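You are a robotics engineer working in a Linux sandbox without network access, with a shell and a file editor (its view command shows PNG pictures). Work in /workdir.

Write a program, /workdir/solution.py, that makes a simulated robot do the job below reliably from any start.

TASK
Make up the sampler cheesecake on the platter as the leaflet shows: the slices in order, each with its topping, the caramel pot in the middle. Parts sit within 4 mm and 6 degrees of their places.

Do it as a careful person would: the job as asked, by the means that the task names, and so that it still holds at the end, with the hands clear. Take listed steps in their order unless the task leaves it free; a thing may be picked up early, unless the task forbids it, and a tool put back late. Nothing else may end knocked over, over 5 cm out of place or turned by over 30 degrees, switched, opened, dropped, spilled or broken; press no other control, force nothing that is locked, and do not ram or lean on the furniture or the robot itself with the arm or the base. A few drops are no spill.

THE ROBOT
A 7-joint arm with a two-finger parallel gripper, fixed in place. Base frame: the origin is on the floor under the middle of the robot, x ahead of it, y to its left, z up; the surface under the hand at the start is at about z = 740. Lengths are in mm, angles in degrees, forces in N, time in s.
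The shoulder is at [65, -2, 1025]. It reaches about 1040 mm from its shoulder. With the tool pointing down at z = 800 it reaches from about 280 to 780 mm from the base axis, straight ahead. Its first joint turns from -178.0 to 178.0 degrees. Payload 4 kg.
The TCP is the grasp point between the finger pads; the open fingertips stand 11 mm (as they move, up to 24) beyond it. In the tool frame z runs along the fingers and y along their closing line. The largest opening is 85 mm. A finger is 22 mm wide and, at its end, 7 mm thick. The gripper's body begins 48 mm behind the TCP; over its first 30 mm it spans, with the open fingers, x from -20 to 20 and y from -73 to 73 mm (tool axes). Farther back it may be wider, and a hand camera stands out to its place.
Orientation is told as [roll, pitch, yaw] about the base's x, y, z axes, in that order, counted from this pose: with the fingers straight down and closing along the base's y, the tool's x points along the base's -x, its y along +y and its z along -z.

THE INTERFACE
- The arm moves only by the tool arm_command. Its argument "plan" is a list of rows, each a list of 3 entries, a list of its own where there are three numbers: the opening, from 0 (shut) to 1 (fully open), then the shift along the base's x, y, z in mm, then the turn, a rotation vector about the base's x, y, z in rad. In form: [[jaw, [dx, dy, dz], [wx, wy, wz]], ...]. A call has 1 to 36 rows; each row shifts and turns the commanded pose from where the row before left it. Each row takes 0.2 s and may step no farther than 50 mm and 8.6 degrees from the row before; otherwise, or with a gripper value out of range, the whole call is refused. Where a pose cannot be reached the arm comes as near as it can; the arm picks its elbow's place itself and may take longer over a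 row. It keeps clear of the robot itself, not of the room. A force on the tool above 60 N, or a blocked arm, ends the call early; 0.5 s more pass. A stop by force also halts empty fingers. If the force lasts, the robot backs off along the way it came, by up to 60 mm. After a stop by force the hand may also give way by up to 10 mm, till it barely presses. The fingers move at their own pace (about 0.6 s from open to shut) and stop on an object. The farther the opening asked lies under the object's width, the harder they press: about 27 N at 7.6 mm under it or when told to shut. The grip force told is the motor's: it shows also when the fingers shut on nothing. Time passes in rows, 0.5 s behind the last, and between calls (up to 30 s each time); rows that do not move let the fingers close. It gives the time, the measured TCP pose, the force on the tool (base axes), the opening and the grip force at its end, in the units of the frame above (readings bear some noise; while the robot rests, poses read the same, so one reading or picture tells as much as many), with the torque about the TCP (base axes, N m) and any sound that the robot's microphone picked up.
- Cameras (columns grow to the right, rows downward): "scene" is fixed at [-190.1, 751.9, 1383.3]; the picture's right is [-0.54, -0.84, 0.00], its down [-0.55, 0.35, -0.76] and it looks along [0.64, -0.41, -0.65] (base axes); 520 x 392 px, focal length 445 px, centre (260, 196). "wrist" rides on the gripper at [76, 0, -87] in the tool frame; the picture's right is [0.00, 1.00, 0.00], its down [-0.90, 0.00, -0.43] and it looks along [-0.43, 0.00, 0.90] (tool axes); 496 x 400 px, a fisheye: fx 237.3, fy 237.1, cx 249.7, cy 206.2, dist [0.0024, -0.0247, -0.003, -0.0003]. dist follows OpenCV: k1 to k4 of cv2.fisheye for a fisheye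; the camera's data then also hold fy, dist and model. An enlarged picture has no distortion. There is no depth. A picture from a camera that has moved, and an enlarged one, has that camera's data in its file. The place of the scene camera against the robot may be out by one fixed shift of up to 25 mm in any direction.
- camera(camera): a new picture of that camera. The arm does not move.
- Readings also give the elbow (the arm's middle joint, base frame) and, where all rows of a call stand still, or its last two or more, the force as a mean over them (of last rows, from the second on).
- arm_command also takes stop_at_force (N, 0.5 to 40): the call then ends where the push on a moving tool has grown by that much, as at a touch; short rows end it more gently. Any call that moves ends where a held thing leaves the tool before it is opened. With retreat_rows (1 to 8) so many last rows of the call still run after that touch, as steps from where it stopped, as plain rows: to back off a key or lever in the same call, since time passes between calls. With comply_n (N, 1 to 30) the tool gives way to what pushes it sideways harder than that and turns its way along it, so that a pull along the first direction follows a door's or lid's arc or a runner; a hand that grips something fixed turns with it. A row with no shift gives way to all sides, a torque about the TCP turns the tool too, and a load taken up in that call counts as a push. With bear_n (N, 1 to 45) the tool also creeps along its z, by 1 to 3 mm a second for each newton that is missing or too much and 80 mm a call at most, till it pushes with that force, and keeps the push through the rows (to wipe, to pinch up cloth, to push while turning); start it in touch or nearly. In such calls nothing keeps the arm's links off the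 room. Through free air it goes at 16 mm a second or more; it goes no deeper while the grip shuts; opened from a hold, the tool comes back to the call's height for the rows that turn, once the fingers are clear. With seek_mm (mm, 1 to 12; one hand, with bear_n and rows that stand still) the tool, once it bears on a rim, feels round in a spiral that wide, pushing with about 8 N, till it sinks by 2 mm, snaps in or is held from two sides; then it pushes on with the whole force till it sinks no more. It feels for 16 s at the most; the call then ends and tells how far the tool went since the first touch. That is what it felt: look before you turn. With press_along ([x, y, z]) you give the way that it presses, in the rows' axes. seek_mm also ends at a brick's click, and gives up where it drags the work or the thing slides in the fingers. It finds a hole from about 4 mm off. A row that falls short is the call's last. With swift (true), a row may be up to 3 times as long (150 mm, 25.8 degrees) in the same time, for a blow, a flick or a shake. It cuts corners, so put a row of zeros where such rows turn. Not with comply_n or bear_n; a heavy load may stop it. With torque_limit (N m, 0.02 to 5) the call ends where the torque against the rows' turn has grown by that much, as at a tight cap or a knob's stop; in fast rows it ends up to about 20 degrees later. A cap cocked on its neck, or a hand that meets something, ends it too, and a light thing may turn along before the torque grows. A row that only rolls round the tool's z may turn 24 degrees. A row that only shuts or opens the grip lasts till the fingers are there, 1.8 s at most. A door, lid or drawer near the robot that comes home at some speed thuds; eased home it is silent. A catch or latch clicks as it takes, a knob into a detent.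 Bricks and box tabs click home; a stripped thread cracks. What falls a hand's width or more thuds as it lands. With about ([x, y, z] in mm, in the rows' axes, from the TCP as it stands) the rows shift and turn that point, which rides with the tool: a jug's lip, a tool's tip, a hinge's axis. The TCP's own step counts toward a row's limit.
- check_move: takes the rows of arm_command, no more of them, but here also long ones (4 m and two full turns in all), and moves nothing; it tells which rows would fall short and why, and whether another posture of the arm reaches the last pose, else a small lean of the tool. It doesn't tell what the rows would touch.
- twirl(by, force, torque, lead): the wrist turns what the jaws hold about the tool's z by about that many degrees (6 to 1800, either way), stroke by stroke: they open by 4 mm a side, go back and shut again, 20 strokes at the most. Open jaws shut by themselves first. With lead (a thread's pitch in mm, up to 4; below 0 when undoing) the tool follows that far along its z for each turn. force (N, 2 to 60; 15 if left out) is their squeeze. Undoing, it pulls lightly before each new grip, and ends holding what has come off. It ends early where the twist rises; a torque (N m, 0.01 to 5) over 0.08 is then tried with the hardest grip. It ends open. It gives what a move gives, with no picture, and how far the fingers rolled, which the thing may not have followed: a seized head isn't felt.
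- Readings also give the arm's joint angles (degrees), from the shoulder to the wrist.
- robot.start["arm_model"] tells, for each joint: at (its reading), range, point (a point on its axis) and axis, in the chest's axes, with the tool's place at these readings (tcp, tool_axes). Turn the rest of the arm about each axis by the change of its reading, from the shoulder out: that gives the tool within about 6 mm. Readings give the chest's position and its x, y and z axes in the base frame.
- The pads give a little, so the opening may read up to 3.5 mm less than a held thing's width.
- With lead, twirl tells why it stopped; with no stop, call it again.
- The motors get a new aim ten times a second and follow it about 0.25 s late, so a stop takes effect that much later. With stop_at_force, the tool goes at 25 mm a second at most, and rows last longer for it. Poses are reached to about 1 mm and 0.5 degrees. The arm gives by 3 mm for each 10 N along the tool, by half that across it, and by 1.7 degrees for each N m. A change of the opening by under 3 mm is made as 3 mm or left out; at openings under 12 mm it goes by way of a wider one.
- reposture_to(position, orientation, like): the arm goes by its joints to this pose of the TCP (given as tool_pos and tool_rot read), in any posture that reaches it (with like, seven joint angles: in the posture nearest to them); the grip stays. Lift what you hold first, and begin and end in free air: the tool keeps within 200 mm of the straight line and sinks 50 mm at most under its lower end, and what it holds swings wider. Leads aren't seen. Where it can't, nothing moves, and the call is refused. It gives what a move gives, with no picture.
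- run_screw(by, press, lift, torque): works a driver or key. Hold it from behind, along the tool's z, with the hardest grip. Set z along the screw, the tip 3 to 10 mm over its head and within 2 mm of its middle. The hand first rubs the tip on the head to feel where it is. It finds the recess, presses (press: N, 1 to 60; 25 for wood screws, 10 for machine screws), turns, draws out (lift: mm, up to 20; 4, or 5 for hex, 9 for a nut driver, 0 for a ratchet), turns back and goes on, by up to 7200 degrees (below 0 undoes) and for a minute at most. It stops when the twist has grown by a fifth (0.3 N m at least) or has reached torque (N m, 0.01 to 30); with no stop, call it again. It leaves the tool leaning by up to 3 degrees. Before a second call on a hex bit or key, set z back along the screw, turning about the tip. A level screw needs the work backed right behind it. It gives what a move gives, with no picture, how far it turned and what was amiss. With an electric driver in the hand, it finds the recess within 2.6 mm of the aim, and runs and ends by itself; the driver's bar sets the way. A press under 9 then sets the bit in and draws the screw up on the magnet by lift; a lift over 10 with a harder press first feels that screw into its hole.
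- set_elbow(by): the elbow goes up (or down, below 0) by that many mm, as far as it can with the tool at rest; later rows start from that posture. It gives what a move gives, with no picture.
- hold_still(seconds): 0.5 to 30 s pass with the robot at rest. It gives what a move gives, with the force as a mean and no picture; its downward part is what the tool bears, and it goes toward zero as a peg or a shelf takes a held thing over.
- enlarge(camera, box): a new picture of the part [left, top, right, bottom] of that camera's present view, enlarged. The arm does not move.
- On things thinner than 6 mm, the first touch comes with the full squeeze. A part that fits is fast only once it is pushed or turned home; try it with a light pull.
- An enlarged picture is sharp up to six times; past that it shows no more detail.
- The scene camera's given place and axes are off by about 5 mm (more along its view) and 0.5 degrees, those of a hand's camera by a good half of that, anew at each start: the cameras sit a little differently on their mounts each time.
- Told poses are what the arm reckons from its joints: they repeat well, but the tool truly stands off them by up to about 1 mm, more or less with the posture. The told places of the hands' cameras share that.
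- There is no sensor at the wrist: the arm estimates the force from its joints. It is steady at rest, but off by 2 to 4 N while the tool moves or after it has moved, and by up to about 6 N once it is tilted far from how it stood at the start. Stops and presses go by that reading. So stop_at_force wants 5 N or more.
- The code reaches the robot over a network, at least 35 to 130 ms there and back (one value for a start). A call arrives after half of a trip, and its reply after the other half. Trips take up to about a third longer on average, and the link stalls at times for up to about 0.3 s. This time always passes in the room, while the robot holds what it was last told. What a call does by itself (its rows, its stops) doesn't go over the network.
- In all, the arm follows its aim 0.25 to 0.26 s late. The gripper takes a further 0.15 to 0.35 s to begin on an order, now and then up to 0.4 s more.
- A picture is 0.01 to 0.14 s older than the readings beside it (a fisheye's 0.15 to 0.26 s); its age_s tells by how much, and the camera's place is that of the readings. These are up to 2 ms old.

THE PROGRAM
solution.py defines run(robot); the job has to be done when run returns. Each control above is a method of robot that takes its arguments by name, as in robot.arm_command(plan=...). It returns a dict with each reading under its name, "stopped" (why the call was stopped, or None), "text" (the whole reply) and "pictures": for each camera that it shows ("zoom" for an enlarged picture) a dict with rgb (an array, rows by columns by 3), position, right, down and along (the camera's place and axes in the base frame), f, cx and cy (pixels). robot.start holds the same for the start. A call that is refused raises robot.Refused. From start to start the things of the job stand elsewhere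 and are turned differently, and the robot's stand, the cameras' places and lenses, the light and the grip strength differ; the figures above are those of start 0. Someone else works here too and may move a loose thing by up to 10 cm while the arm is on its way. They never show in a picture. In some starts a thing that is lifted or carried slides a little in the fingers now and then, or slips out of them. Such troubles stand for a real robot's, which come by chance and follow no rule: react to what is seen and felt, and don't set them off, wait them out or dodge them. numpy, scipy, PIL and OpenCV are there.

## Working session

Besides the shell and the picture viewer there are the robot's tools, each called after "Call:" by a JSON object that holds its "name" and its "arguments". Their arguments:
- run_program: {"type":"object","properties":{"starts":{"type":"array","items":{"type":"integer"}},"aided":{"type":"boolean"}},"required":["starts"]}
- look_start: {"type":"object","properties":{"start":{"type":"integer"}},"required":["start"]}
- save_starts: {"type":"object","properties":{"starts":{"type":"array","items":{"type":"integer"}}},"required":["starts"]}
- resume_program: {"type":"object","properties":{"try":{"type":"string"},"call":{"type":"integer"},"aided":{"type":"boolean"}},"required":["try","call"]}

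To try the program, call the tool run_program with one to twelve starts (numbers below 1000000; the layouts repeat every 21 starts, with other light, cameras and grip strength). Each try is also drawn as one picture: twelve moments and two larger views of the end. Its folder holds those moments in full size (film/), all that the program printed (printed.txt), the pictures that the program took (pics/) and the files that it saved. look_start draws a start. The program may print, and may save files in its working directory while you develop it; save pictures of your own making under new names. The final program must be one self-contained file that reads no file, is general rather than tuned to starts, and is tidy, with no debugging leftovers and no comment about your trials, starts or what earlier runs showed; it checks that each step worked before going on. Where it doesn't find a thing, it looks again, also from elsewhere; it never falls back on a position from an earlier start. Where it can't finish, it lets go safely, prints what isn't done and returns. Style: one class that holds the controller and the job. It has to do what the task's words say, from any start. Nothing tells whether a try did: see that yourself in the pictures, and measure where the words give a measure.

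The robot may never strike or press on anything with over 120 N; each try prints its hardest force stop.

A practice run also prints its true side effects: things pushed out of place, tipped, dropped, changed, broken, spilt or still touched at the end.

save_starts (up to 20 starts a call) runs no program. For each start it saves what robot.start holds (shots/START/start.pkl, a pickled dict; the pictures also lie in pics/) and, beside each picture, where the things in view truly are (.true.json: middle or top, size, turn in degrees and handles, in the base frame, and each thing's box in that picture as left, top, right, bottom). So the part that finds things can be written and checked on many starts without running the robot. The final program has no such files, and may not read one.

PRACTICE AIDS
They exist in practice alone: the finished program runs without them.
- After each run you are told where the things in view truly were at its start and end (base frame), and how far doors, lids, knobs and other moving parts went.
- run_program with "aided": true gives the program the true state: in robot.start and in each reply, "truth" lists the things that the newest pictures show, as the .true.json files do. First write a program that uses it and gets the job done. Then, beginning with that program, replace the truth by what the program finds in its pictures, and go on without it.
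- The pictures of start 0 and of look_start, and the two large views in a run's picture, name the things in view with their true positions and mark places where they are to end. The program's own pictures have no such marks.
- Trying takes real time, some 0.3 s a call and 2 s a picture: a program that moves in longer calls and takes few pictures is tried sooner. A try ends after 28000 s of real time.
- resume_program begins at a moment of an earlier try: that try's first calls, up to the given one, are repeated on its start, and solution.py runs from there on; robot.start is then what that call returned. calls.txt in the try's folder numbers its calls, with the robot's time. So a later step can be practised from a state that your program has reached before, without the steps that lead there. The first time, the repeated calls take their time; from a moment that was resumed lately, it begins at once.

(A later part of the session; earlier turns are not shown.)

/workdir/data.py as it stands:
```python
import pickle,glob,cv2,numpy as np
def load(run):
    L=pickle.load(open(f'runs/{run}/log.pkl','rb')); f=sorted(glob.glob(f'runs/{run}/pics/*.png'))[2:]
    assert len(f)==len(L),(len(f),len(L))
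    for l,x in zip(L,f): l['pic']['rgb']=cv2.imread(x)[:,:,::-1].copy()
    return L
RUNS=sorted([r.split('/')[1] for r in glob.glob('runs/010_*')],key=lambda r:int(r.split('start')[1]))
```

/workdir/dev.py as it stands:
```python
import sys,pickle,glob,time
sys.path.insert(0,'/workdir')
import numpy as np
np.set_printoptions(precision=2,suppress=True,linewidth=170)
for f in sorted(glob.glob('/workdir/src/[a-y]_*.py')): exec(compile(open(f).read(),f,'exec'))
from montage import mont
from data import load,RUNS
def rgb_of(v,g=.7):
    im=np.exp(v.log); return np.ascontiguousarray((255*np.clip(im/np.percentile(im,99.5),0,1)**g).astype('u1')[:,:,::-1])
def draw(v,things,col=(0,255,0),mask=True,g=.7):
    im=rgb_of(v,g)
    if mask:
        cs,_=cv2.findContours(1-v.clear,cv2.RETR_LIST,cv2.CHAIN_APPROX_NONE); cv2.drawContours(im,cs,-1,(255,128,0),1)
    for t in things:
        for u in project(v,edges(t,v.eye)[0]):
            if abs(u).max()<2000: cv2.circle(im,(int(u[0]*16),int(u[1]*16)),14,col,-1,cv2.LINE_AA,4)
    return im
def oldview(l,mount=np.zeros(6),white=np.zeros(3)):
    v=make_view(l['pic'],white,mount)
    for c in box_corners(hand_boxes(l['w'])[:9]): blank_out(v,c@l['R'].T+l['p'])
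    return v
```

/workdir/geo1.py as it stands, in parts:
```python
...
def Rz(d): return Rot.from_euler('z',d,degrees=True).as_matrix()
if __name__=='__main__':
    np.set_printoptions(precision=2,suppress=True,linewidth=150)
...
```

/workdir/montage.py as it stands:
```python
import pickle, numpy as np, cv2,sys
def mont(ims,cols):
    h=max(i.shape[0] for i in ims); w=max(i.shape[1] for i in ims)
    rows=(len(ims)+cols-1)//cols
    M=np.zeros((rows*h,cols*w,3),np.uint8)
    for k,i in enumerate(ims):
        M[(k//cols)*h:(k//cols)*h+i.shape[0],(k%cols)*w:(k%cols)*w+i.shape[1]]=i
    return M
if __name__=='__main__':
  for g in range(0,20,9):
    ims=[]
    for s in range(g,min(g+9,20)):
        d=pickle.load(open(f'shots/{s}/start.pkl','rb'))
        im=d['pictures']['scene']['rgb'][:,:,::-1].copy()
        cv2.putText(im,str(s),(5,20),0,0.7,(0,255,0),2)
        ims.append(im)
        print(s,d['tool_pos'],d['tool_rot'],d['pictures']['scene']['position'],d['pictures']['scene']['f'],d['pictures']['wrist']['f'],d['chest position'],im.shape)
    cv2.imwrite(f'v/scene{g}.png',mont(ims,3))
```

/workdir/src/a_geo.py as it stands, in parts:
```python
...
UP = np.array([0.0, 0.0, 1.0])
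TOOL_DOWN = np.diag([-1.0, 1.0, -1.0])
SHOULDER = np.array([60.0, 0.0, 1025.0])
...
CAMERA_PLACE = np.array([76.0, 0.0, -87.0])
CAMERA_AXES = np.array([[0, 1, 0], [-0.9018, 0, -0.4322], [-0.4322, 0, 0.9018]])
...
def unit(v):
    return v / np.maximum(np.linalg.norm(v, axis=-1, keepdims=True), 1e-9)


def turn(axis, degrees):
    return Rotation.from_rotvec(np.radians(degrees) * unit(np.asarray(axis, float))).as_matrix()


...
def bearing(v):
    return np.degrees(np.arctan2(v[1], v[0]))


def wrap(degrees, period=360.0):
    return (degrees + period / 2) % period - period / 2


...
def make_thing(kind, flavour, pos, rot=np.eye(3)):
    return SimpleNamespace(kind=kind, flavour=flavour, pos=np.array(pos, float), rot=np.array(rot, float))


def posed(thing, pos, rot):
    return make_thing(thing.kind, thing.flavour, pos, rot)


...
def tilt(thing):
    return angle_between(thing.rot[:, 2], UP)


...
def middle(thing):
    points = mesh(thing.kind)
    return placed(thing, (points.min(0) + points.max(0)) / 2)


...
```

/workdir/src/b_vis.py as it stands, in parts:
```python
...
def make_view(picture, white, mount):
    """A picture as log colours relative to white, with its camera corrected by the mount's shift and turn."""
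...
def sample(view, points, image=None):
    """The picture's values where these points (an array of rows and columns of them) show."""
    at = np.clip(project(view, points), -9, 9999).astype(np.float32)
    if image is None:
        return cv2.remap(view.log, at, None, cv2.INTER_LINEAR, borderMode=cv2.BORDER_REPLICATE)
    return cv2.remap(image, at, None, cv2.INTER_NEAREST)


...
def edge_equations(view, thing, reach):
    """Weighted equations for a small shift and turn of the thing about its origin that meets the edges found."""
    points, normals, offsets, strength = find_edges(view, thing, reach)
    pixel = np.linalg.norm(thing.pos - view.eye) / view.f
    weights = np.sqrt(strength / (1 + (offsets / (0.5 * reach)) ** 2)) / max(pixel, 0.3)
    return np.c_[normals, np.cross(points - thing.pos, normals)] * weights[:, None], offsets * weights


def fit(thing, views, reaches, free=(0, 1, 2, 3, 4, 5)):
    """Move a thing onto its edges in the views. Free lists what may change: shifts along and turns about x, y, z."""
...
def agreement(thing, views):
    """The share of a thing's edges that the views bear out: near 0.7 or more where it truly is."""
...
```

View /workdir/v/a.png

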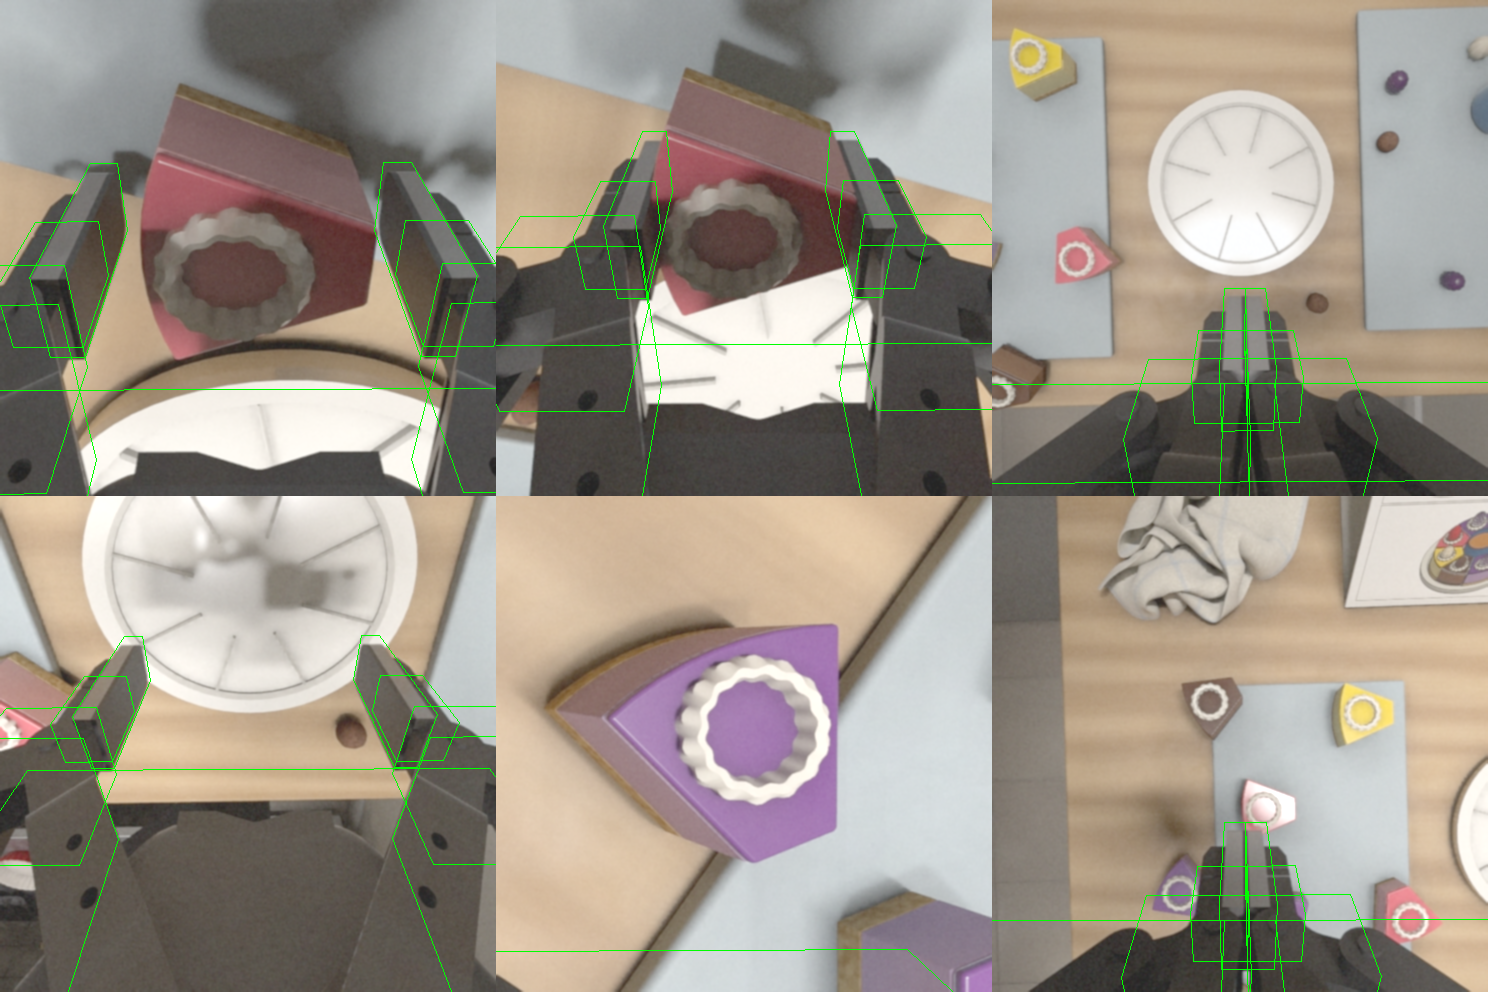

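```bash
cd /workdir && cat > t2.py <<'E'
from dev import *
def calibrate(ls,platter,freez=False):
    mount=np.zeros(6)
    prior=np.diag(np.r_[.01,.01,.01 if freez else 1e6,[1/9]*3,[1/.006**2]*3])*1.
    for reach in (7,5,3,2,1.5,1,1):
        rows=[];off=[]
        for l in ls:
            v=oldview(l,mount); A,b=edge_equations(v,platter,reach)
            n=A[:,:3]; m=A[:,3:]+np.cross(platter.pos-v.eye,n)
            rows.append(np.c_[n,-n@v.axes.T,-m@v.axes.T]); off.append(b)
        A=np.vstack(rows); b=np.concatenate(off)
        st=np.linalg.solve(A.T@A+prior,A.T@b-prior@np.r_[0,0,0,mount])
        platter=posed(platter,platter.pos+st[:3],platter.rot); mount=mount+st[3:]
    return platter,mount,np.median(abs(b))
if __name__=='__main__':
  out={}; ims=[]
  for run in RUNS:
    L=load(run); t=[t for t in L[0]['truth'] if 'platter' in t['name']][0]
    ls=[l for l in L if l['tag']=='platter']+[L[0]]
    pl=make_thing('platter',None,[*t['centre'][:2],740])
    for fz in (True,False):
        p,m,r=calibrate(ls,pl,fz); print(run,fz,p.pos-pl.pos,m[:3],np.degrees(m[3:]),'%.3f'%r,np.array([agreement(p,[oldview(l,m)]) for l in ls]))
    out[run]=m
    l=[l for l in L if l['tag']=='fingers'][0]; v=oldview(l,m)
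    # rectified on the tool plane x=11
    s=8; Y,Z=np.meshgrid(np.arange(36,60,1/s),np.arange(20,-35,-1/s))
    for sg in (-1,1):
        X=np.stack([0*Y+11,sg*Y,Z],-1)@l['R'].T+l['p']; im=sample(v,X); im=np.exp(im); im=(255*np.clip(im/120,0,1)**.6).astype('u1')[:,:,::-1].copy()
        cv2.rectangle(im,(int(6.5*s),int(9*s)),(int(13.5*s),int(46.5*s)),(0,255,0),1); ims.append(im)
  pickle.dump(out,open('mounts.pkl','wb')); cv2.imwrite('v/a.png',mont(ims,8))
E
python3 t2.py
```

```text
010_start0 True [-0.32 -0.06  1.94] [-1.59 -1.22  2.21] [ 0.13 -0.1   0.24] 0.237 [0.77 0.75 0.73 0.73 0.74 0.72 0.76]
010_start0 False [-0.28 -0.02 -0.  ] [-1.57 -3.28  4.19] [-0.15 -0.11  0.26] 0.243 [0.77 0.75 0.74 0.73 0.73 0.71 0.76]
010_start3 True [ 0.66 -1.01  1.57] [ 0.1   3.16 -0.06] [ 0.06  0.13 -0.6 ] 0.182 [0.79 0.77 0.75 0.74 0.72 0.73 0.77]
010_start3 False [ 0.7  -1.01  0.  ] [0.12 1.46 1.52] [-0.17  0.12 -0.59] 0.193 [0.78 0.77 0.75 0.73 0.71 0.73 0.77]
010_start7 True [1.25 0.65 1.66] [ 1.49 -1.29 -1.66] [-0.11 -0.5  -0.11] 0.227 [0.8  0.77 0.75 0.73 0.73 0.67 0.78]
010_start7 False [1.28 0.67 0.  ] [ 1.47 -3.11  0.04] [-0.36 -0.5  -0.11] 0.228 [0.79 0.77 0.74 0.73 0.73 0.67 0.79]
010_start10 True [-0.13 -0.53  1.55] [1.29 0.71 1.97] [ 0.16 -0.08  0.37] 0.265 [0.77 0.74 0.71 0.71 0.73 0.73 0.75]
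010_start10 False [-0.11 -0.5   0.  ] [ 1.29 -0.98  3.57] [-0.07 -0.08  0.38] 0.259 [0.76 0.74 0.7  0.7  0.72 0.73 0.75]
010_start11 True [-0.2   0.56  0.75] [-2.13 -3.16 -1.47] [-0.28 -0.05  0.05] 0.270 [0.77 0.75 0.72 0.7  0.72 0.71 0.73]
010_start11 False [-0.19  0.58 -0.  ] [-2.12 -3.97 -0.7 ] [-0.38 -0.05  0.06] 0.268 [0.77 0.75 0.72 0.71 0.72 0.71 0.73]
010_start13 True [1.02 0.9  1.23] [ 0.51 -0.84  3.23] [ 0.27 -0.01 -0.35] 0.331 [0.73 0.71 0.68 0.69 0.68 0.68 0.67]
010_start13 False [ 1.05  0.93 -0.  ] [ 0.5  -2.15  4.48] [ 0.09 -0.01 -0.34] 0.321 [0.73 0.7  0.68 0.69 0.68 0.68 0.67]
010_start15 True [-0.13 -0.42  1.18] [-0.06  1.91 -0.51] [0.12 0.05 0.03] 0.210 [0.79 0.77 0.75 0.74 0.72 0.74 0.75]
010_start15 False [-0.11 -0.4   0.  ] [-0.06  0.62  0.69] [-0.06  0.06  0.03] 0.210 [0.79 0.77 0.74 0.73 0.71 0.73 0.76]
010_start16 True [-0.58 -0.55  0.59] [-1.35 -1.8  -7.38] [-0.07 -0.04  0.03] 0.286 [0.74 0.72 0.71 0.69 0.69 0.7  0.66]
010_start16 False [-0.57 -0.54 -0.  ] [-1.35 -2.46 -6.77] [-0.16 -0.04  0.02] 0.279 [0.74 0.71 0.71 0.69 0.69 0.7  0.67]
```

View /workdir/v/a.png

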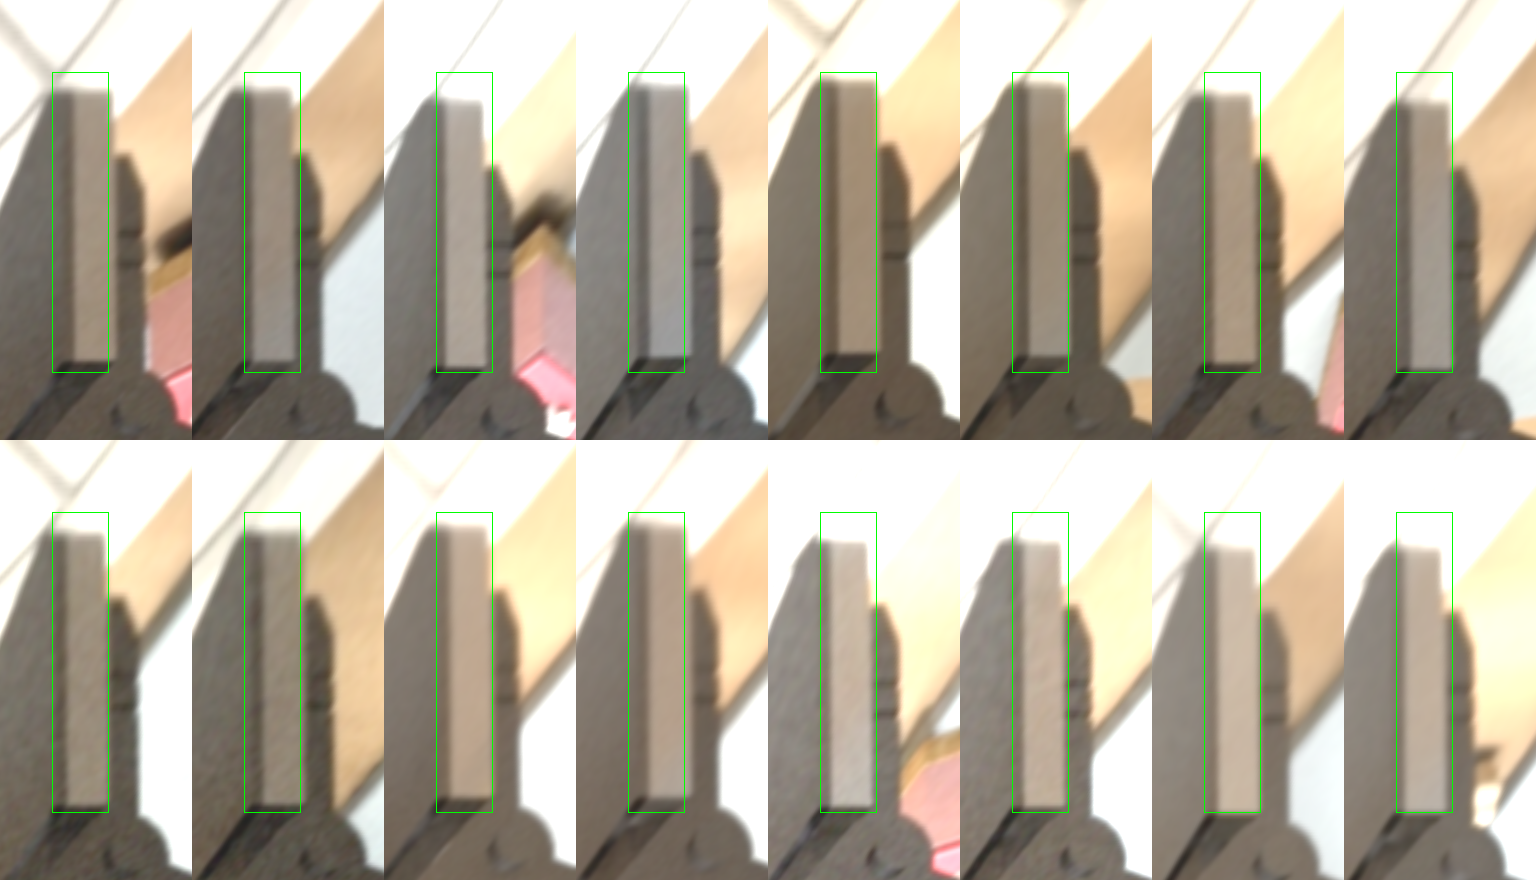

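```bash
cd /workdir && cat > t3.py <<'E'
from dev import *
M=pickle.load(open('mounts.pkl','rb')); ims=[]; E=[]
for run in RUNS:
    L=load(run); ls=[l for l in L if 'thing' in l and 'slice' in l['thing']['name']]
    for i in range(0,len(ls),3):
        t=ls[i]['thing']; vs=[oldview(l,M[run]) for l in ls[i:i+3]]
        s=make_thing('slice',None,np.array(t['centre'])-[0,0,20.7],turn(UP,t['yaw']))
        t0=time.time(); f=fit(s,vs,(8,8,6,4,3,2,1.5,1,.7,.7)); dt=time.time()-t0
        mid=middle(f)
        print(run[4:],t['name'][:6],t['centre'][2],t['tilt'],'d',mid-t['centre'],'z %.2f'%f.pos[2],'yaw %.1f tilt %.1f'%(wrap(bearing(f.rot[:,0])-t['yaw']),tilt(f)),f.rot[2,:2]*57,np.array([agreement(f,[v]) for v in vs]),'%.2f'%dt)
        if len(ims)<6 and (t['tilt']>0 or i==0): ims.append(draw(vs[len(ims)%3],[f]))
cv2.imwrite('v/a.png',mont(ims,3))
E
python3 t3.py
```

```text
start0 lemon  771.0 0 d [-0.09  0.81 -0.29] z 750.06 yaw 0.1 tilt 0.2 [-0.05  0.18] [0.69 0.68 0.73] 0.05
start0 chocol 771.0 0 d [ 0.03  1.14 -0.91] z 749.44 yaw -0.0 tilt 0.4 [0.26 0.34] [0.69 0.68 0.64] 0.05
start0 chocol 767.0 17 d [-0.62  1.13 -0.7 ] z 746.42 yaw -0.1 tilt 15.7 [  2.75 -15.19] [0.64 0.72 0.69] 0.05
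start0 blackb 761.0 0 d [-0.65  1.08 -0.45] z 739.90 yaw -0.0 tilt 0.3 [-0.01 -0.32] [0.7  0.65 0.72] 0.05
start3 chocol 771.0 0 d [-0.95 -0.93  0.41] z 750.77 yaw 0.2 tilt 1.5 [ 1.41 -0.52] [0.63 0.64 0.7 ] 0.04
start3 strawb 771.0 0 d [-0.47  0.06 -0.74] z 749.62 yaw 1.2 tilt 0.9 [-0.64  0.65] [0.58 0.45 0.35] 0.04
start3 lemon  765.0 16 d [ 0.12 -1.2  -1.22] z 744.06 yaw 1.4 tilt 17.3 [ 6.85 15.46] [0.61 0.38 0.35] 0.04
start3 lemon  771.0 0 d [-0.2  -0.34 -0.22] z 750.13 yaw 0.6 tilt 0.7 [-0.69 -0.17] [0.66 0.77 0.34] 0.04
start7 chocol 769.0 17 d [ 1.82  1.36 -0.58] z 748.71 yaw -1.1 tilt 17.3 [-3.71 16.53] [0.49 0.52 0.7 ] 0.04
start7 strawb 767.0 26 d [1.16 1.23 0.02] z 746.88 yaw -3.4 tilt 12.8 [  6.51 -10.78] [0.35 0.38 0.33] 0.04
start7 blackb 771.0 0 d [ 2.08  1.35 -0.41] z 749.94 yaw -0.2 tilt 1.3 [1.29 0.05] [0.35 0.6  0.61] 0.05
start10 chocol 771.0 0 d [ 1.1   0.64 -0.5 ] z 749.85 yaw 0.1 tilt 0.4 [-0.05 -0.42] [0.7  0.7  0.27] 0.04
start10 chocol 768.0 17 d [ 0.18 -0.29  0.24] z 748.56 yaw -0.4 tilt 17.7 [-15.71   7.27] [0.25 0.41 0.63] 0.04
start10 lemon  771.0 0 d [ 0.78  0.07 -0.73] z 749.63 yaw -0.4 tilt 1.2 [-1.09  0.4 ] [0.52 0.66 0.41] 0.04
start11 strawb 771.0 0 d [-0.44  0.44 -0.71] z 749.64 yaw 0.4 tilt 0.1 [-0.14 -0.01] [0.66 0.71 0.7 ] 0.05
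start11 chocol 766.0 18 d [-0.11  0.62  0.21] z 746.58 yaw -0.5 tilt 18.0 [ 10.27 -14.37] [0.75 0.71 0.63] 0.05
start11 lemon  761.0 0 d [-0.22  1.09 -0.41] z 739.94 yaw -0.4 tilt 0.6 [-0.49 -0.4 ] [0.74 0.78 0.77] 0.05
start13 lemon  771.0 0 d [ 1.65  1.49 -0.84] z 749.51 yaw -0.0 tilt 0.0 [-0.03  0.01] [0.8  0.74 0.73] 0.05
start13 strawb 771.0 0 d [ 1.39  1.34 -0.74] z 749.61 yaw 0.4 tilt 0.3 [-0.21  0.18] [0.72 0.68 0.71] 0.05
start13 blackb 771.0 0 d [ 1.63  1.69 -0.55] z 749.80 yaw 0.4 tilt 0.1 [0.11 0.02] [0.75 0.7  0.69] 0.05
start15 blackb 771.0 0 d [ 0.91 -0.07  0.01] z 750.36 yaw -0.0 tilt 0.3 [-0.25  0.07] [0.71 0.67 0.63] 0.04
start15 chocol 767.0 17 d [ 0.46  0.38 -0.02] z 747.17 yaw 0.2 tilt 16.5 [14.04  8.03] [0.69 0.56 0.67] 0.04
start15 lemon  771.0 0 d [ 0.72  0.49 -0.55] z 749.80 yaw 0.1 tilt 0.1 [-0.04 -0.03] [0.75 0.81 0.78] 0.05
start15 lemon  765.0 12 d [0.43 0.36 0.27] z 745.06 yaw 0.1 tilt 11.9 [11.73 -0.87] [0.71 0.71 0.72] 0.05
start16 lemon  771.0 0 d [-0.2   0.18 -0.96] z 749.39 yaw 0.5 tilt 0.3 [ 0.28 -0.03] [0.76 0.75 0.77] 0.05
start16 strawb 771.0 0 d [-1.03  0.27 -0.82] z 749.53 yaw 0.7 tilt 0.3 [-0.22  0.18] [0.69 0.76 0.7 ] 0.05
start16 blackb 761.0 0 d [-0.02  0.46 -1.23] z 739.13 yaw 0.2 tilt 1.6 [-0.03  1.58] [0.69 0.73 0.75] 0.05
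```

View /workdir/v/a.png

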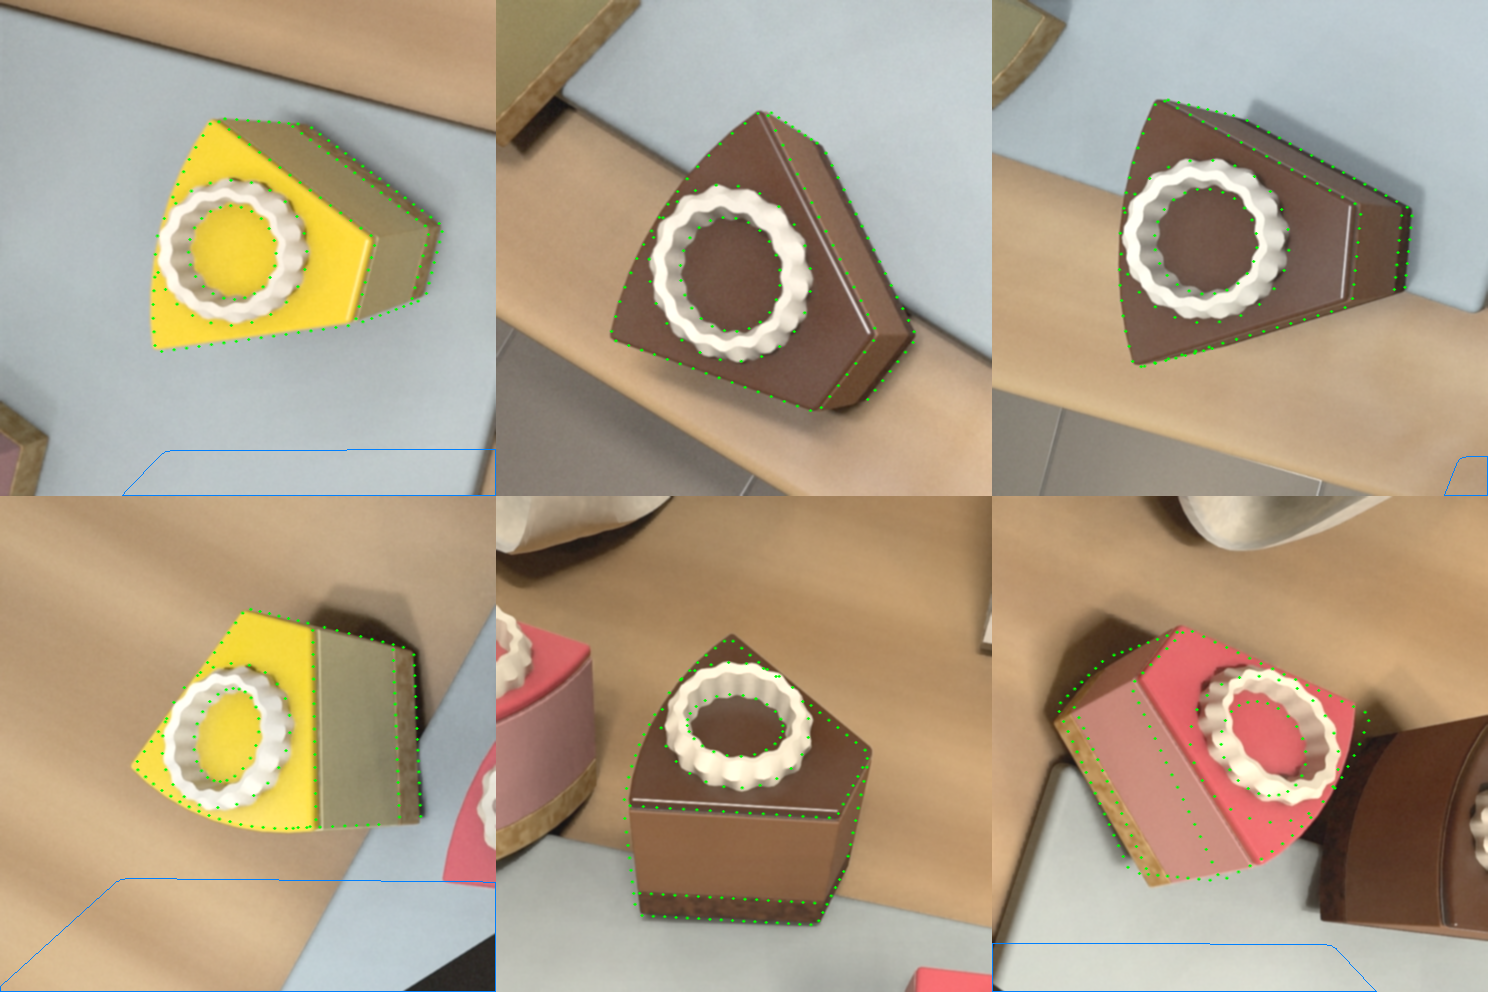

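```bash
cd /workdir && cat > t4.py <<'E'
from dev import *
M=pickle.load(open('mounts.pkl','rb'))
for run in ('010_start3','010_start7','010_start10'):
    L=load(run); ls=[l for l in L if 'thing' in l and 'slice' in l['thing']['name']]
    for i in range(0,len(ls),3):
        t=ls[i]['thing']; vs=[oldview(l,M[run]) for l in ls[i:i+3]]
        s=make_thing('slice',None,np.array(t['centre'])-[0,0,20.7],turn(UP,t['yaw']))
        if t['tilt']: continue
        for l,v in zip(ls[i:i+3],vs):
            f=fit(s,[v],(8,8,6,4,3,2,1.5,1,.7,.7),(0,1,5))
            print(run,t['name'][:5],'cam-in-tool',(np.array(l['pic']['position'])-l['p'])@l['R'],middle(f)-t['centre'],'%.2f'%agreement(f,[v]),l['p'].round(0),l['pic']['age_s'])
E
python3 t4.py; head -30 runs/010_start10/printed.txt | cut -c1-220; sed -n 45,60p runs/010_start10/calls.txt | cut -c1-200
```

```text
010_start3 choco cam-in-tool [ 76.35   0.51 -88.09] [-1.65 -0.75 -0.05] 0.72 [402. -39. 859.] 0.203
010_start3 choco cam-in-tool [ 76.45   1.   -88.16] [-0.63 -0.48 -0.05] 0.70 [378. -26. 860.] 0.202
010_start3 choco cam-in-tool [ 76.36   1.02 -88.09] [-0.85 -0.49 -0.05] 0.68 [377. -15. 861.] 0.188
010_start3 straw cam-in-tool [ 76.23   0.4  -87.98] [-0.53 -1.16 -0.05] 0.74 [622.  51. 858.] 0.196
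010_start3 straw cam-in-tool [ 76.3    0.3  -88.06] [-0.93  1.1  -0.05] 0.70 [448. 130. 859.] 0.214
010_start3 straw cam-in-tool [ 76.22   0.87 -88.05] [ 2.02  0.22 -0.05] 0.73 [540. 299. 859.] 0.212
010_start3 lemon cam-in-tool [ 76.05   0.56 -88.18] [-0.39 -1.   -0.05] 0.74 [457.  77. 859.] 0.211
010_start3 lemon cam-in-tool [ 76.27   0.41 -87.97] [-0.23 -0.17 -0.05] 0.79 [373.  97. 860.] 0.187
010_start3 lemon cam-in-tool [ 76.1    0.23 -87.88] [ 1.9   0.65 -0.05] 0.79 [328. 304. 859.] 0.195
010_start7 black cam-in-tool [ 77.44   0.15 -87.5 ] [ 2.07  2.72 -0.05] 0.72 [435. 510. 860.] 0.22
010_start7 black cam-in-tool [ 77.39   0.15 -87.41] [ 2.97  1.22 -0.05] 0.75 [259. 437. 860.] 0.216
010_start7 black cam-in-tool [ 77.55   0.33 -87.56] [ 1.4   1.33 -0.05] 0.70 [198. 618. 860.] 0.201
010_start10 choco cam-in-tool [ 76.11  -0.33 -87.54] [ 1.45  0.72 -0.05] 0.71 [406. 207. 859.] 0.208
010_start10 choco cam-in-tool [ 76.7   -0.34 -87.32] [ 1.22  0.46 -0.05] 0.69 [322. 197. 860.] 0.213
010_start10 choco cam-in-tool [ 76.31   0.04 -87.73] [-0.28 -0.71 -0.05] 0.68 [207. 376. 860.] 0.234
010_start10 lemon cam-in-tool [ 76.07  -0.42 -87.57] [ 1.01  0.91 -0.05] 0.75 [330. 355. 859.] 0.232
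010_start10 lemon cam-in-tool [ 76.51  -0.07 -87.32] [ 1.64 -0.49 -0.05] 0.74 [209. 294. 860.] 0.21
010_start10 lemon cam-in-tool [ 76.27  -0.6  -87.41] [-0.38 -0.43 -0.05] 0.76 [ 86. 445. 859.] 0.208
repost [-0.5 -0.4 -0. ] [34.4, 7.0, 2.5, 106.1, -0.4, 41.8, 0.7] 9.1 None
touch [546.  308.2 776.1] [-4.0, -2.0, 4.8] 25.2
go [369.7  88.3 859. ] err [10.9 -1.8  1.3] 0.52 q [-41.7, 44.1, -85.9, 144.9, 93.4, 50.0, -95.8] F [-1.1, -0.1, 1.1] w 0.0 17.2 None t 123.0 
go [215.9 184.7 859. ] err [106.2  11.9   0.9] 0.26 q [-27.1, 44.5, -86.0, 145.2, 93.8, 42.6, -78.8] F [-0.8, 0.2, -0.9] w 0.0 17.3 None t 128.8 
go [159.2 268.3 859. ] err [49.8 26.1  1.2] 0.36 q [3.1, 44.0, -85.9, 145.3, 94.0, 46.5, -88.4] F [-0.2, 0.9, 1.4] w 0.0 17.0 None t 143.5 
45 72.7 s arm_command
46 76.3 s arm_command
47 76.4 s enlarge
48 78.5 s arm_command
49 78.6 s enlarge
50 80.7 s arm_command
51 80.8 s enlarge
52 83.1 s arm_command
53 83.2 s enlarge
54 85.2 s arm_command
55 85.4 s enlarge
56 87.4 s arm_command
57 87.5 s enlarge
58 90.0 s arm_command
59 90.2 s enlarge
60 92.2 s arm_command
```

```bash
cd /workdir && cat src/a_geo.py src/b_vis.py > solution.py && cat >> solution.py <<'E'
import pickle
np.set_printoptions(precision=2,suppress=True,linewidth=170)
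class P:
    def __init__(s,robot): s.robot=robot; s.read(robot.start); s.jaw=1.; s.log=[]
    def read(s,r):
        s.r=r; s.p=np.array(r['tool_pos']); s.R=Rotation.from_euler('xyz',r['tool_rot'],degrees=True).as_matrix()@TOOL_DOWN
    def go(s,p,R,step=40,still=2):
        d=p-s.p; w=Rotation.from_matrix(R@s.R.T).as_rotvec(); n=int(max(1,np.ceil(np.linalg.norm(d)/step),np.ceil(np.degrees(np.linalg.norm(w))/8)))
        s.read(s.robot.arm_command(plan=[[s.jaw,list(d/n),list(w/n)]]*n+[[s.jaw,[0,0,0],[0,0,0]]]*still))
        return np.r_[s.p-p,np.degrees(Rotation.from_matrix(s.R@R.T).as_rotvec())]
    def zoom(s,X,rad,tag=''):
        v=CAMERA_AXES@((X-s.p)@s.R-CAMERA_PLACE); d=np.linalg.norm(v)
        u=unit(v[:2])*np.arccos(v[2]/d)*237.3+[249.7,206.2]; h=max(40,237.3*rad/d)
        r=s.robot.enlarge(camera='wrist',box=[int(b) for b in np.clip([u[0]-h,u[1]-h,u[0]+h,u[1]+h],0,[496,400,496,400])]); s.read(r)
        p=r['pictures']['zoom']; s.log.append(dict(tag=tag,pic={k:v for k,v in p.items() if k!='rgb'},p=s.p,R=s.R,w=r['width'],X=X)); return p
def run(robot):
    s=P(robot)
    pl=np.array([t for t in robot.start['truth'] if 'platter' in t['name']][0]['centre']); az=bearing(pl-SHOULDER)
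    R=turn(UP,az+180)@TOOL_DOWN
    s.go(s.p*[1,1,0]+[0,0,1100],s.R)
    s.read(robot.reposture_to(position=[*map(float,pl[:2]),1000.],orientation=[0,0,float(wrap(az+180))],like=[az,0,0,90,0,60,0]))
    t=[t for t in robot.start['truth'] if 'blackberry cheese' in t['name'] and t['tilt']==0][0]; X=np.array(t['centre']); a=bearing(X-SHOULDER)
    th=make_thing('slice',None,X-[0,0,21],turn(UP,t['yaw']))
    for off in ((-20,-130),(-120,0),(-20,130)):
        R=turn(UP,a+180)@TOOL_DOWN; p=X*[1,1,0]+turn(UP,a)@[*off,900]
        print('go',s.go(p,R,still=0),s.r['joint angles'])
        for k in range(4):
            t0=s.r['time']; pic=s.zoom(X,48); v=make_view(pic,np.zeros(3),np.zeros(6)); f=fit(th,[v],(8,8,6,4,3,2,1.5,1,.7,.7),(0,1,5))
            print(s.r['time'],s.p-p,(v.eye-s.p)@s.R,f.pos-th.pos,'%.2f'%agreement(f,[v]))
            if k: s.read(robot.hold_still(seconds=.5))
    for yaw,dz in ((0,0),(0,-40),(0,-20),(0,30),(90,0),(90,-30),(-90,0),(-90,-30)):
        R=turn(UP,az+180+yaw)@TOOL_DOWN; p=pl*[1,1,0]+[30,0,880+dz]
        print(yaw,dz,*[s.go(p,R,step=15,still=1) for k in range(4)],sep='\n   '); print(s.r['joint angles'],s.r['contact_force'])
    print(robot.start['arm_model']); print(s.r['text'])
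E
```

```text
(no output)
```

Call:
{"name": "run_program", "arguments": {"starts": [7], "aided": true}}

```text
start 7: the program crashed; ended at 10 s after 4 calls; force stops 0; side effects: none; picture: runs/011_start7/film.png
truly, at the start (base frame, mm): ribbed platter middle [476.0, 335.0, 748.0], turned -139.0 degrees; strawberry cheesecake slice middle [460.0, 552.0, 771.0], turned 166.0 degrees; lemon cheesecake slice middle [198.0, 446.0, 771.0], turned 138.0 degrees; chocolate cheesecake slice middle [440.0, 646.0, 769.0], turned 127.0 degrees; blackberry cheesecake slice middle [340.0, 444.0, 771.0], turned -9.0 degrees; strawberry cheesecake slice middle [386.0, 703.0, 767.0], turned -69.0 degrees; lemon cheesecake slice middle [259.0, 640.0, 761.0], turned -33.0 degrees; chocolate cheesecake slice middle [244.0, 353.0, 771.0], turned 4.0 degrees; blackberry cheesecake slice middle [322.0, 576.0, 771.0], turned 170.0 degrees; strawberry middle [760.0, 313.0, 763.0], turned -73.0 degrees; meringue middle [602.0, 188.0, 763.0], turned 83.0 degrees; truffle middle [457.0, 193.0, 750.0], turned 52.0 degrees; blackberry middle [630.0, 40.0, 761.0], turned 169.0 degrees; strawberry middle [766.0, 237.0, 763.0], turned 93.0 degrees; meringue middle [619.0, -16.0, 753.0], turned -132.0 degrees; truffle middle [662.0, 112.0, 761.0], turned -68.0 degrees
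truly, at the end (base frame, mm): ribbed platter middle [476.0, 335.0, 748.0], turned -139.0 degrees; strawberry cheesecake slice middle [460.0, 552.0, 771.0], turned 166.0 degrees; lemon cheesecake slice middle [198.0, 446.0, 771.0], turned 138.0 degrees; chocolate cheesecake slice middle [440.0, 646.0, 769.0], turned 127.0 degrees; blackberry cheesecake slice middle [340.0, 444.0, 771.0], turned -9.0 degrees; strawberry cheesecake slice middle [386.0, 703.0, 767.0], turned -69.0 degrees; lemon cheesecake slice middle [259.0, 640.0, 761.0], turned -33.0 degrees; chocolate cheesecake slice middle [244.0, 353.0, 771.0], turned 4.0 degrees; blackberry cheesecake slice middle [322.0, 576.0, 771.0], turned 170.0 degrees; strawberry middle [760.0, 313.0, 763.0], turned -73.0 degrees; meringue middle [602.0, 188.0, 763.0], turned 83.0 degrees; truffle middle [457.0, 193.0, 750.0], turned 52.0 degrees; blackberry middle [630.0, 40.0, 761.0], turned 169.0 degrees; strawberry middle [766.0, 237.0, 763.0], turned 93.0 degrees; meringue middle [619.0, -16.0, 753.0], turned -132.0 degrees; truffle middle [662.0, 112.0, 761.0], turned -68.0 degrees
go [0.01 0.36 0.2  0.05 0.08 0.24] [41.1, 36.3, -3.4, 83.3, 2.2, 60.6, 13.1]
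Traceback (most recent call last):
  File "solution.py", line 359, in run
    t0=s.r['time']; pic=s.zoom(X,48); v=make_view(pic,np.zeros(3),np.zeros(6)); f=fit(th,[v],(8,8,6,4,3,2,1.5,1,.7,.7),(0,1,5))
                        ~~~~~~^^^^^^
  File "solution.py", line 345, in zoom
    r=s.robot.enlarge(camera='wrist',box=[int(b) for b in np.clip([u[0]-h,u[1]-h,u[0]+h,u[1]+h],0,[496,400,496,400])]); s.read(r)
                                                                                                                        ~~~~~~^^^
  File "solution.py", line 337, in read
    s.r=r; s.p=np.array(r['tool_pos']); s.R=Rotation.from_euler('xyz',r['tool_rot'],degrees=True).as_matrix()@TOOL_DOWN
                        ~^^^^^^^^^^^^
KeyError: 'tool_pos'
```

```bash
cd /workdir && sed -i 's/\[496,400,496,400\])\]); s.read(r)/[496,400,496,400])])/; s/w=r\[.width.\],X=X/w=s.r["width"],X=X/; s/if k: s.read(robot.hold_still/s.read(robot.hold_still/' solution.py
```

```text
(no output)
```

Call:
{"name": "run_program", "arguments": {"starts": [7], "aided": true}}

```text
start 7: the program ran to its end; ended at 69 s after 61 calls; force stops 0; side effects: none; picture: runs/012_start7/film.png
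truly, at the start (base frame, mm): ribbed platter middle [476.0, 335.0, 748.0], turned -139.0 degrees; strawberry cheesecake slice middle [460.0, 552.0, 771.0], turned 166.0 degrees; lemon cheesecake slice middle [198.0, 446.0, 771.0], turned 138.0 degrees; chocolate cheesecake slice middle [440.0, 646.0, 769.0], turned 127.0 degrees; blackberry cheesecake slice middle [340.0, 444.0, 771.0], turned -9.0 degrees; strawberry cheesecake slice middle [386.0, 703.0, 767.0], turned -69.0 degrees; lemon cheesecake slice middle [259.0, 640.0, 761.0], turned -33.0 degrees; chocolate cheesecake slice middle [244.0, 353.0, 771.0], turned 4.0 degrees; blackberry cheesecake slice middle [322.0, 576.0, 771.0], turned 170.0 degrees; strawberry middle [760.0, 313.0, 763.0], turned -73.0 degrees; meringue middle [602.0, 188.0, 763.0], turned 83.0 degrees; truffle middle [457.0, 193.0, 750.0], turned 52.0 degrees; blackberry middle [630.0, 40.0, 761.0], turned 169.0 degrees; strawberry middle [766.0, 237.0, 763.0], turned 93.0 degrees; meringue middle [619.0, -16.0, 753.0], turned -132.0 degrees; truffle middle [662.0, 112.0, 761.0], turned -68.0 degrees
truly, at the end (base frame, mm): ribbed platter middle [476.0, 335.0, 748.0], turned -139.0 degrees; strawberry cheesecake slice middle [460.0, 552.0, 771.0], turned 166.0 degrees; lemon cheesecake slice middle [198.0, 446.0, 771.0], turned 138.0 degrees; chocolate cheesecake slice middle [440.0, 646.0, 769.0], turned 127.0 degrees; blackberry cheesecake slice middle [340.0, 444.0, 771.0], turned -9.0 degrees; strawberry cheesecake slice middle [386.0, 703.0, 767.0], turned -69.0 degrees; lemon cheesecake slice middle [259.0, 640.0, 761.0], turned -33.0 degrees; chocolate cheesecake slice middle [244.0, 353.0, 771.0], turned 4.0 degrees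; blackberry cheesecake slice middle [322.0, 576.0, 771.0], turned 170.0 degrees; strawberry middle [760.0, 313.0, 763.0], turned -73.0 degrees; meringue middle [602.0, 188.0, 763.0], turned 83.0 degrees; truffle middle [457.0, 193.0, 750.0], turned 52.0 degrees; blackberry middle [630.0, 40.0, 761.0], turned 169.0 degrees; strawberry middle [766.0, 237.0, 763.0], turned 93.0 degrees; meringue middle [619.0, -16.0, 753.0], turned -132.0 degrees; truffle middle [662.0, 112.0, 761.0], turned -68.0 degrees
 58.4, 2.6] [0.6, 0.9, -0.1]
0
   30
   [-0.1   0.2  -0.5   0.09  0.2   0.26]
   [ 0.    0.2   0.6   0.09  0.2  -0.24]
   [ 0.2  -0.8  -0.3  -0.08 -0.06  0.06]
   [-0.5   0.4  -0.2  -0.08 -0.06  0.06]
[37.1, 40.0, 0.3, 74.1, -0.2, 65.9, 2.2] [0.7, 1.1, 0.2]
90
   0
   [-0.5   0.4  -0.8  -0.27  0.17  0.16]
   [ 0.7   0.1   0.5   0.28 -0.03  0.06]
   [-0.5  -0.3   0.7  -0.12  0.16 -0.44]
   [ 0.3  -0.2  -0.2   0.28 -0.03  0.06]
[24.6, 44.1, -22.6, 76.1, 17.3, 63.0, 79.7] [1.0, 0.2, -1.1]
90
   -30
   [-0.7   0.2  -0.5  -0.2   0.09  0.06]
   [ 0.4   0.    0.   -0.14  0.02  0.06]
   [ 0.2   0.1   0.2   0.17 -0.37  0.06]
   [-0.8   0.1   0.   -0.14  0.02  0.06]
[25.1, 46.3, -21.9, 77.7, 18.3, 59.6, 78.7] [1.0, 0.4, 0.2]
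-90
   0
   [ -0.4   -0.8   -8.8   -0.13   0.07 -49.04]
   [ -0.6   -0.6   -8.5   -0.1   -0.03 -49.14]
   [ -0.6   -0.6   -8.5   -0.1   -0.03 -49.14]
   [ -0.6   -0.6   -8.5   -0.1   -0.03 -49.14]
[8.2, 85.9, -110.9, 75.6, 91.2, 111.4, 175.4] [1.4, -0.6, 1.1]
-90
   -30
   [ -0.6   -0.6   21.5   -0.1   -0.03 -49.14]
   [ -0.6   -0.6   21.5   -0.1   -0.03 -49.14]
   [ -0.6   -0.6   21.5   -0.1   -0.03 -49.14]
   [ -0.6   -0.6   21.5   -0.1   -0.03 -49.14]
[8.2, 85.9, -110.9, 75.6, 91.2, 111.4, 175.4] [1.1, -0.6, 1.0]
{'at': [52.19, 22.09, -5.71, 91.46, 2.32, 66.44, 121.45], 'range': [[-175.0, 175.0], [-126.0, 126.0], [-175.0, 175.0], [2.0, 145.0], [-175.0, 175.0], [-117.0, 117.0], [-175.0, 175.0]], 'point': [[60.0, 0.0, -128.4], [64.2, -3.3, 0.0], [117.8, 55.3, 194.9], [160.9, 121.2, 390.1], [255.7, 287.6, 307.5], [306.4, 370.5, 265.4], [306.5, 370.9, 97.9]], 'axis': [[0.0, 0.0, 1.0], [-0.7901, 0.613, 0.0], [-0.2305, -0.2971, -0.9266], [-0.8427, 0.5371, 0.0374], [-0.4806, -0.7816, 0.3976], [-0.8518, 0.5238, 0.0002], [-0.001, -0.0021, 1.0]], 'slides': [False, False, False, False, False, False, False], 'tcp': [306.6, 371.2, -44.1], 'tool_axes': [[-1.0, 0.0025, -0.001], [0.0025, 1.0, 0.0021], [0.001, 0.0021, -1.0]]}
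time: 68.7
tool_pos: [505.4, 334.4, 871.5]
tool_rot: [0.0, 0.1, 79.7]
contact_force: [1.1, -0.6, 1.0]
ft_torque: [0.22, 0.15, 0.12]
width: 85.3
grip_force: 0.0
joint angles: [8.2, 85.9, -110.9, 75.6, 91.2, 111.4, 175.4]
elbow: [476.9, 45.8, 1061.1]
out of reach, approached as far as the arm can: row 1 (row 1: joint 7 at its end (1 is at the shoulder); short by 3.0 mm and 7.0 degrees)
joints allow a turn about the tool's z of: [350.0, 0.0]
chest position: [-0.1, 0.2, 1024.7]
chest axes: [[1.0, 0.0, 0.0], [0.0, 1.0, 0.0], [0.0, 0.0, 1.0]]
```

```bash
cd /workdir && head -42 runs/012_start7/printed.txt
```

```text
go [0.01 0.36 0.2  0.05 0.08 0.24] [41.1, 36.3, -3.4, 83.3, 2.2, 60.6, 13.1]
9.5 [0.01 0.36 0.2 ] [ 77.    -0.16 -87.9 ] [0.48 0.59 0.  ] 0.73
10.7 [-0.39 -0.54  0.5 ] [ 77.08   0.45 -87.7 ] [1.43 0.1  0.  ] 0.73
11.8 [-0.39 -0.54  0.4 ] [ 77.08   0.45 -87.7 ] [1.43 0.1  0.  ] 0.72
12.9 [-0.39 -0.54  0.4 ] [ 77.08   0.45 -87.7 ] [1.44 0.1  0.  ] 0.72
go [-0.19  0.    0.   -0.02 -0.22  0.04] [53.7, 23.2, -5.5, 107.1, 3.1, 49.7, -3.0]
15.8 [-0.19  0.    0.  ] [ 77.31   0.29 -87.76] [ 1.48 -0.13  0.  ] 0.70
16.9 [ 0.11  0.1  -0.2 ] [ 77.21   0.37 -87.9 ] [ 1.26 -0.11  0.  ] 0.70
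18.0 [ 0.21  0.1  -0.1 ] [ 77.31   0.29 -87.76] [ 1.25 -0.14  0.  ] 0.69
19.2 [ 0.21  0.1  -0.1 ] [ 77.31   0.29 -87.76] [ 1.26 -0.15  0.  ] 0.69
go [ 0.83  0.27 -0.6   0.03 -0.14  0.04] [68.3, 36.5, -6.2, 83.2, 4.4, 60.5, -17.8]
22.6 [ 0.83  0.27 -0.6 ] [ 77.12   0.02 -87.77] [ 0.47 -1.6   0.  ] 0.74
23.8 [ 0.73  0.27 -0.6 ] [ 77.2   -0.03 -87.77] [ 0.24 -1.47  0.  ] 0.75
24.9 [ 0.73  0.27 -0.6 ] [ 77.2   -0.03 -87.77] [ 0.26 -1.47  0.  ] 0.75
26.0 [ 0.73  0.27 -0.6 ] [ 77.2   -0.03 -87.77] [ 0.28 -1.5   0.  ] 0.74
0
   0
   [-0.4   1.5   0.3  -0.03  0.36 -0.14]
   [ 0.   -0.1  -0.3  -0.22 -0.05 -0.14]
   [ 0.1  -0.2  -0.3   0.25 -0.31  0.36]
   [-0.2  -0.1   0.4  -0.03  0.36 -0.14]
[35.9, 42.1, -1.4, 75.9, 0.9, 62.3, 1.3] [0.8, 0.5, -0.4]
0
   -40
   [ 0.1   0.5  -0.5  -0.28  0.03 -0.24]
   [ 0.1  -0.5   0.3   0.27 -0.17  0.26]
   [ 0.1   0.2   0.1  -0.22 -0.05 -0.24]
   [-0.5  -0.4  -0.5   0.25  0.33  0.16]
[36.7, 44.8, 0.3, 78.9, -0.7, 56.4, 2.8] [0.6, 0.5, 0.3]
0
   -20
   [ 0.1   0.4   0.3   0.13 -0.16  0.16]
   [ 0.4   0.1   0.2  -0.22 -0.05 -0.24]
   [ 0.3   0.1  -0.1  -0.22 -0.05 -0.24]
   [-0.5   0.2   0.    0.19 -0.23  0.26]
[37.0, 43.0, 0.4, 78.3, -0.4, 58.4, 2.6] [0.6, 0.9, -0.1]
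0
   30
   [-0.1   0.2  -0.5   0.09  0.2   0.26]
   [ 0.    0.2   0.6   0.09  0.2  -0.24]
   [ 0.2  -0.8  -0.3  -0.08 -0.06  0.06]
   [-0.5   0.4  -0.2  -0.08 -0.06  0.06]
```

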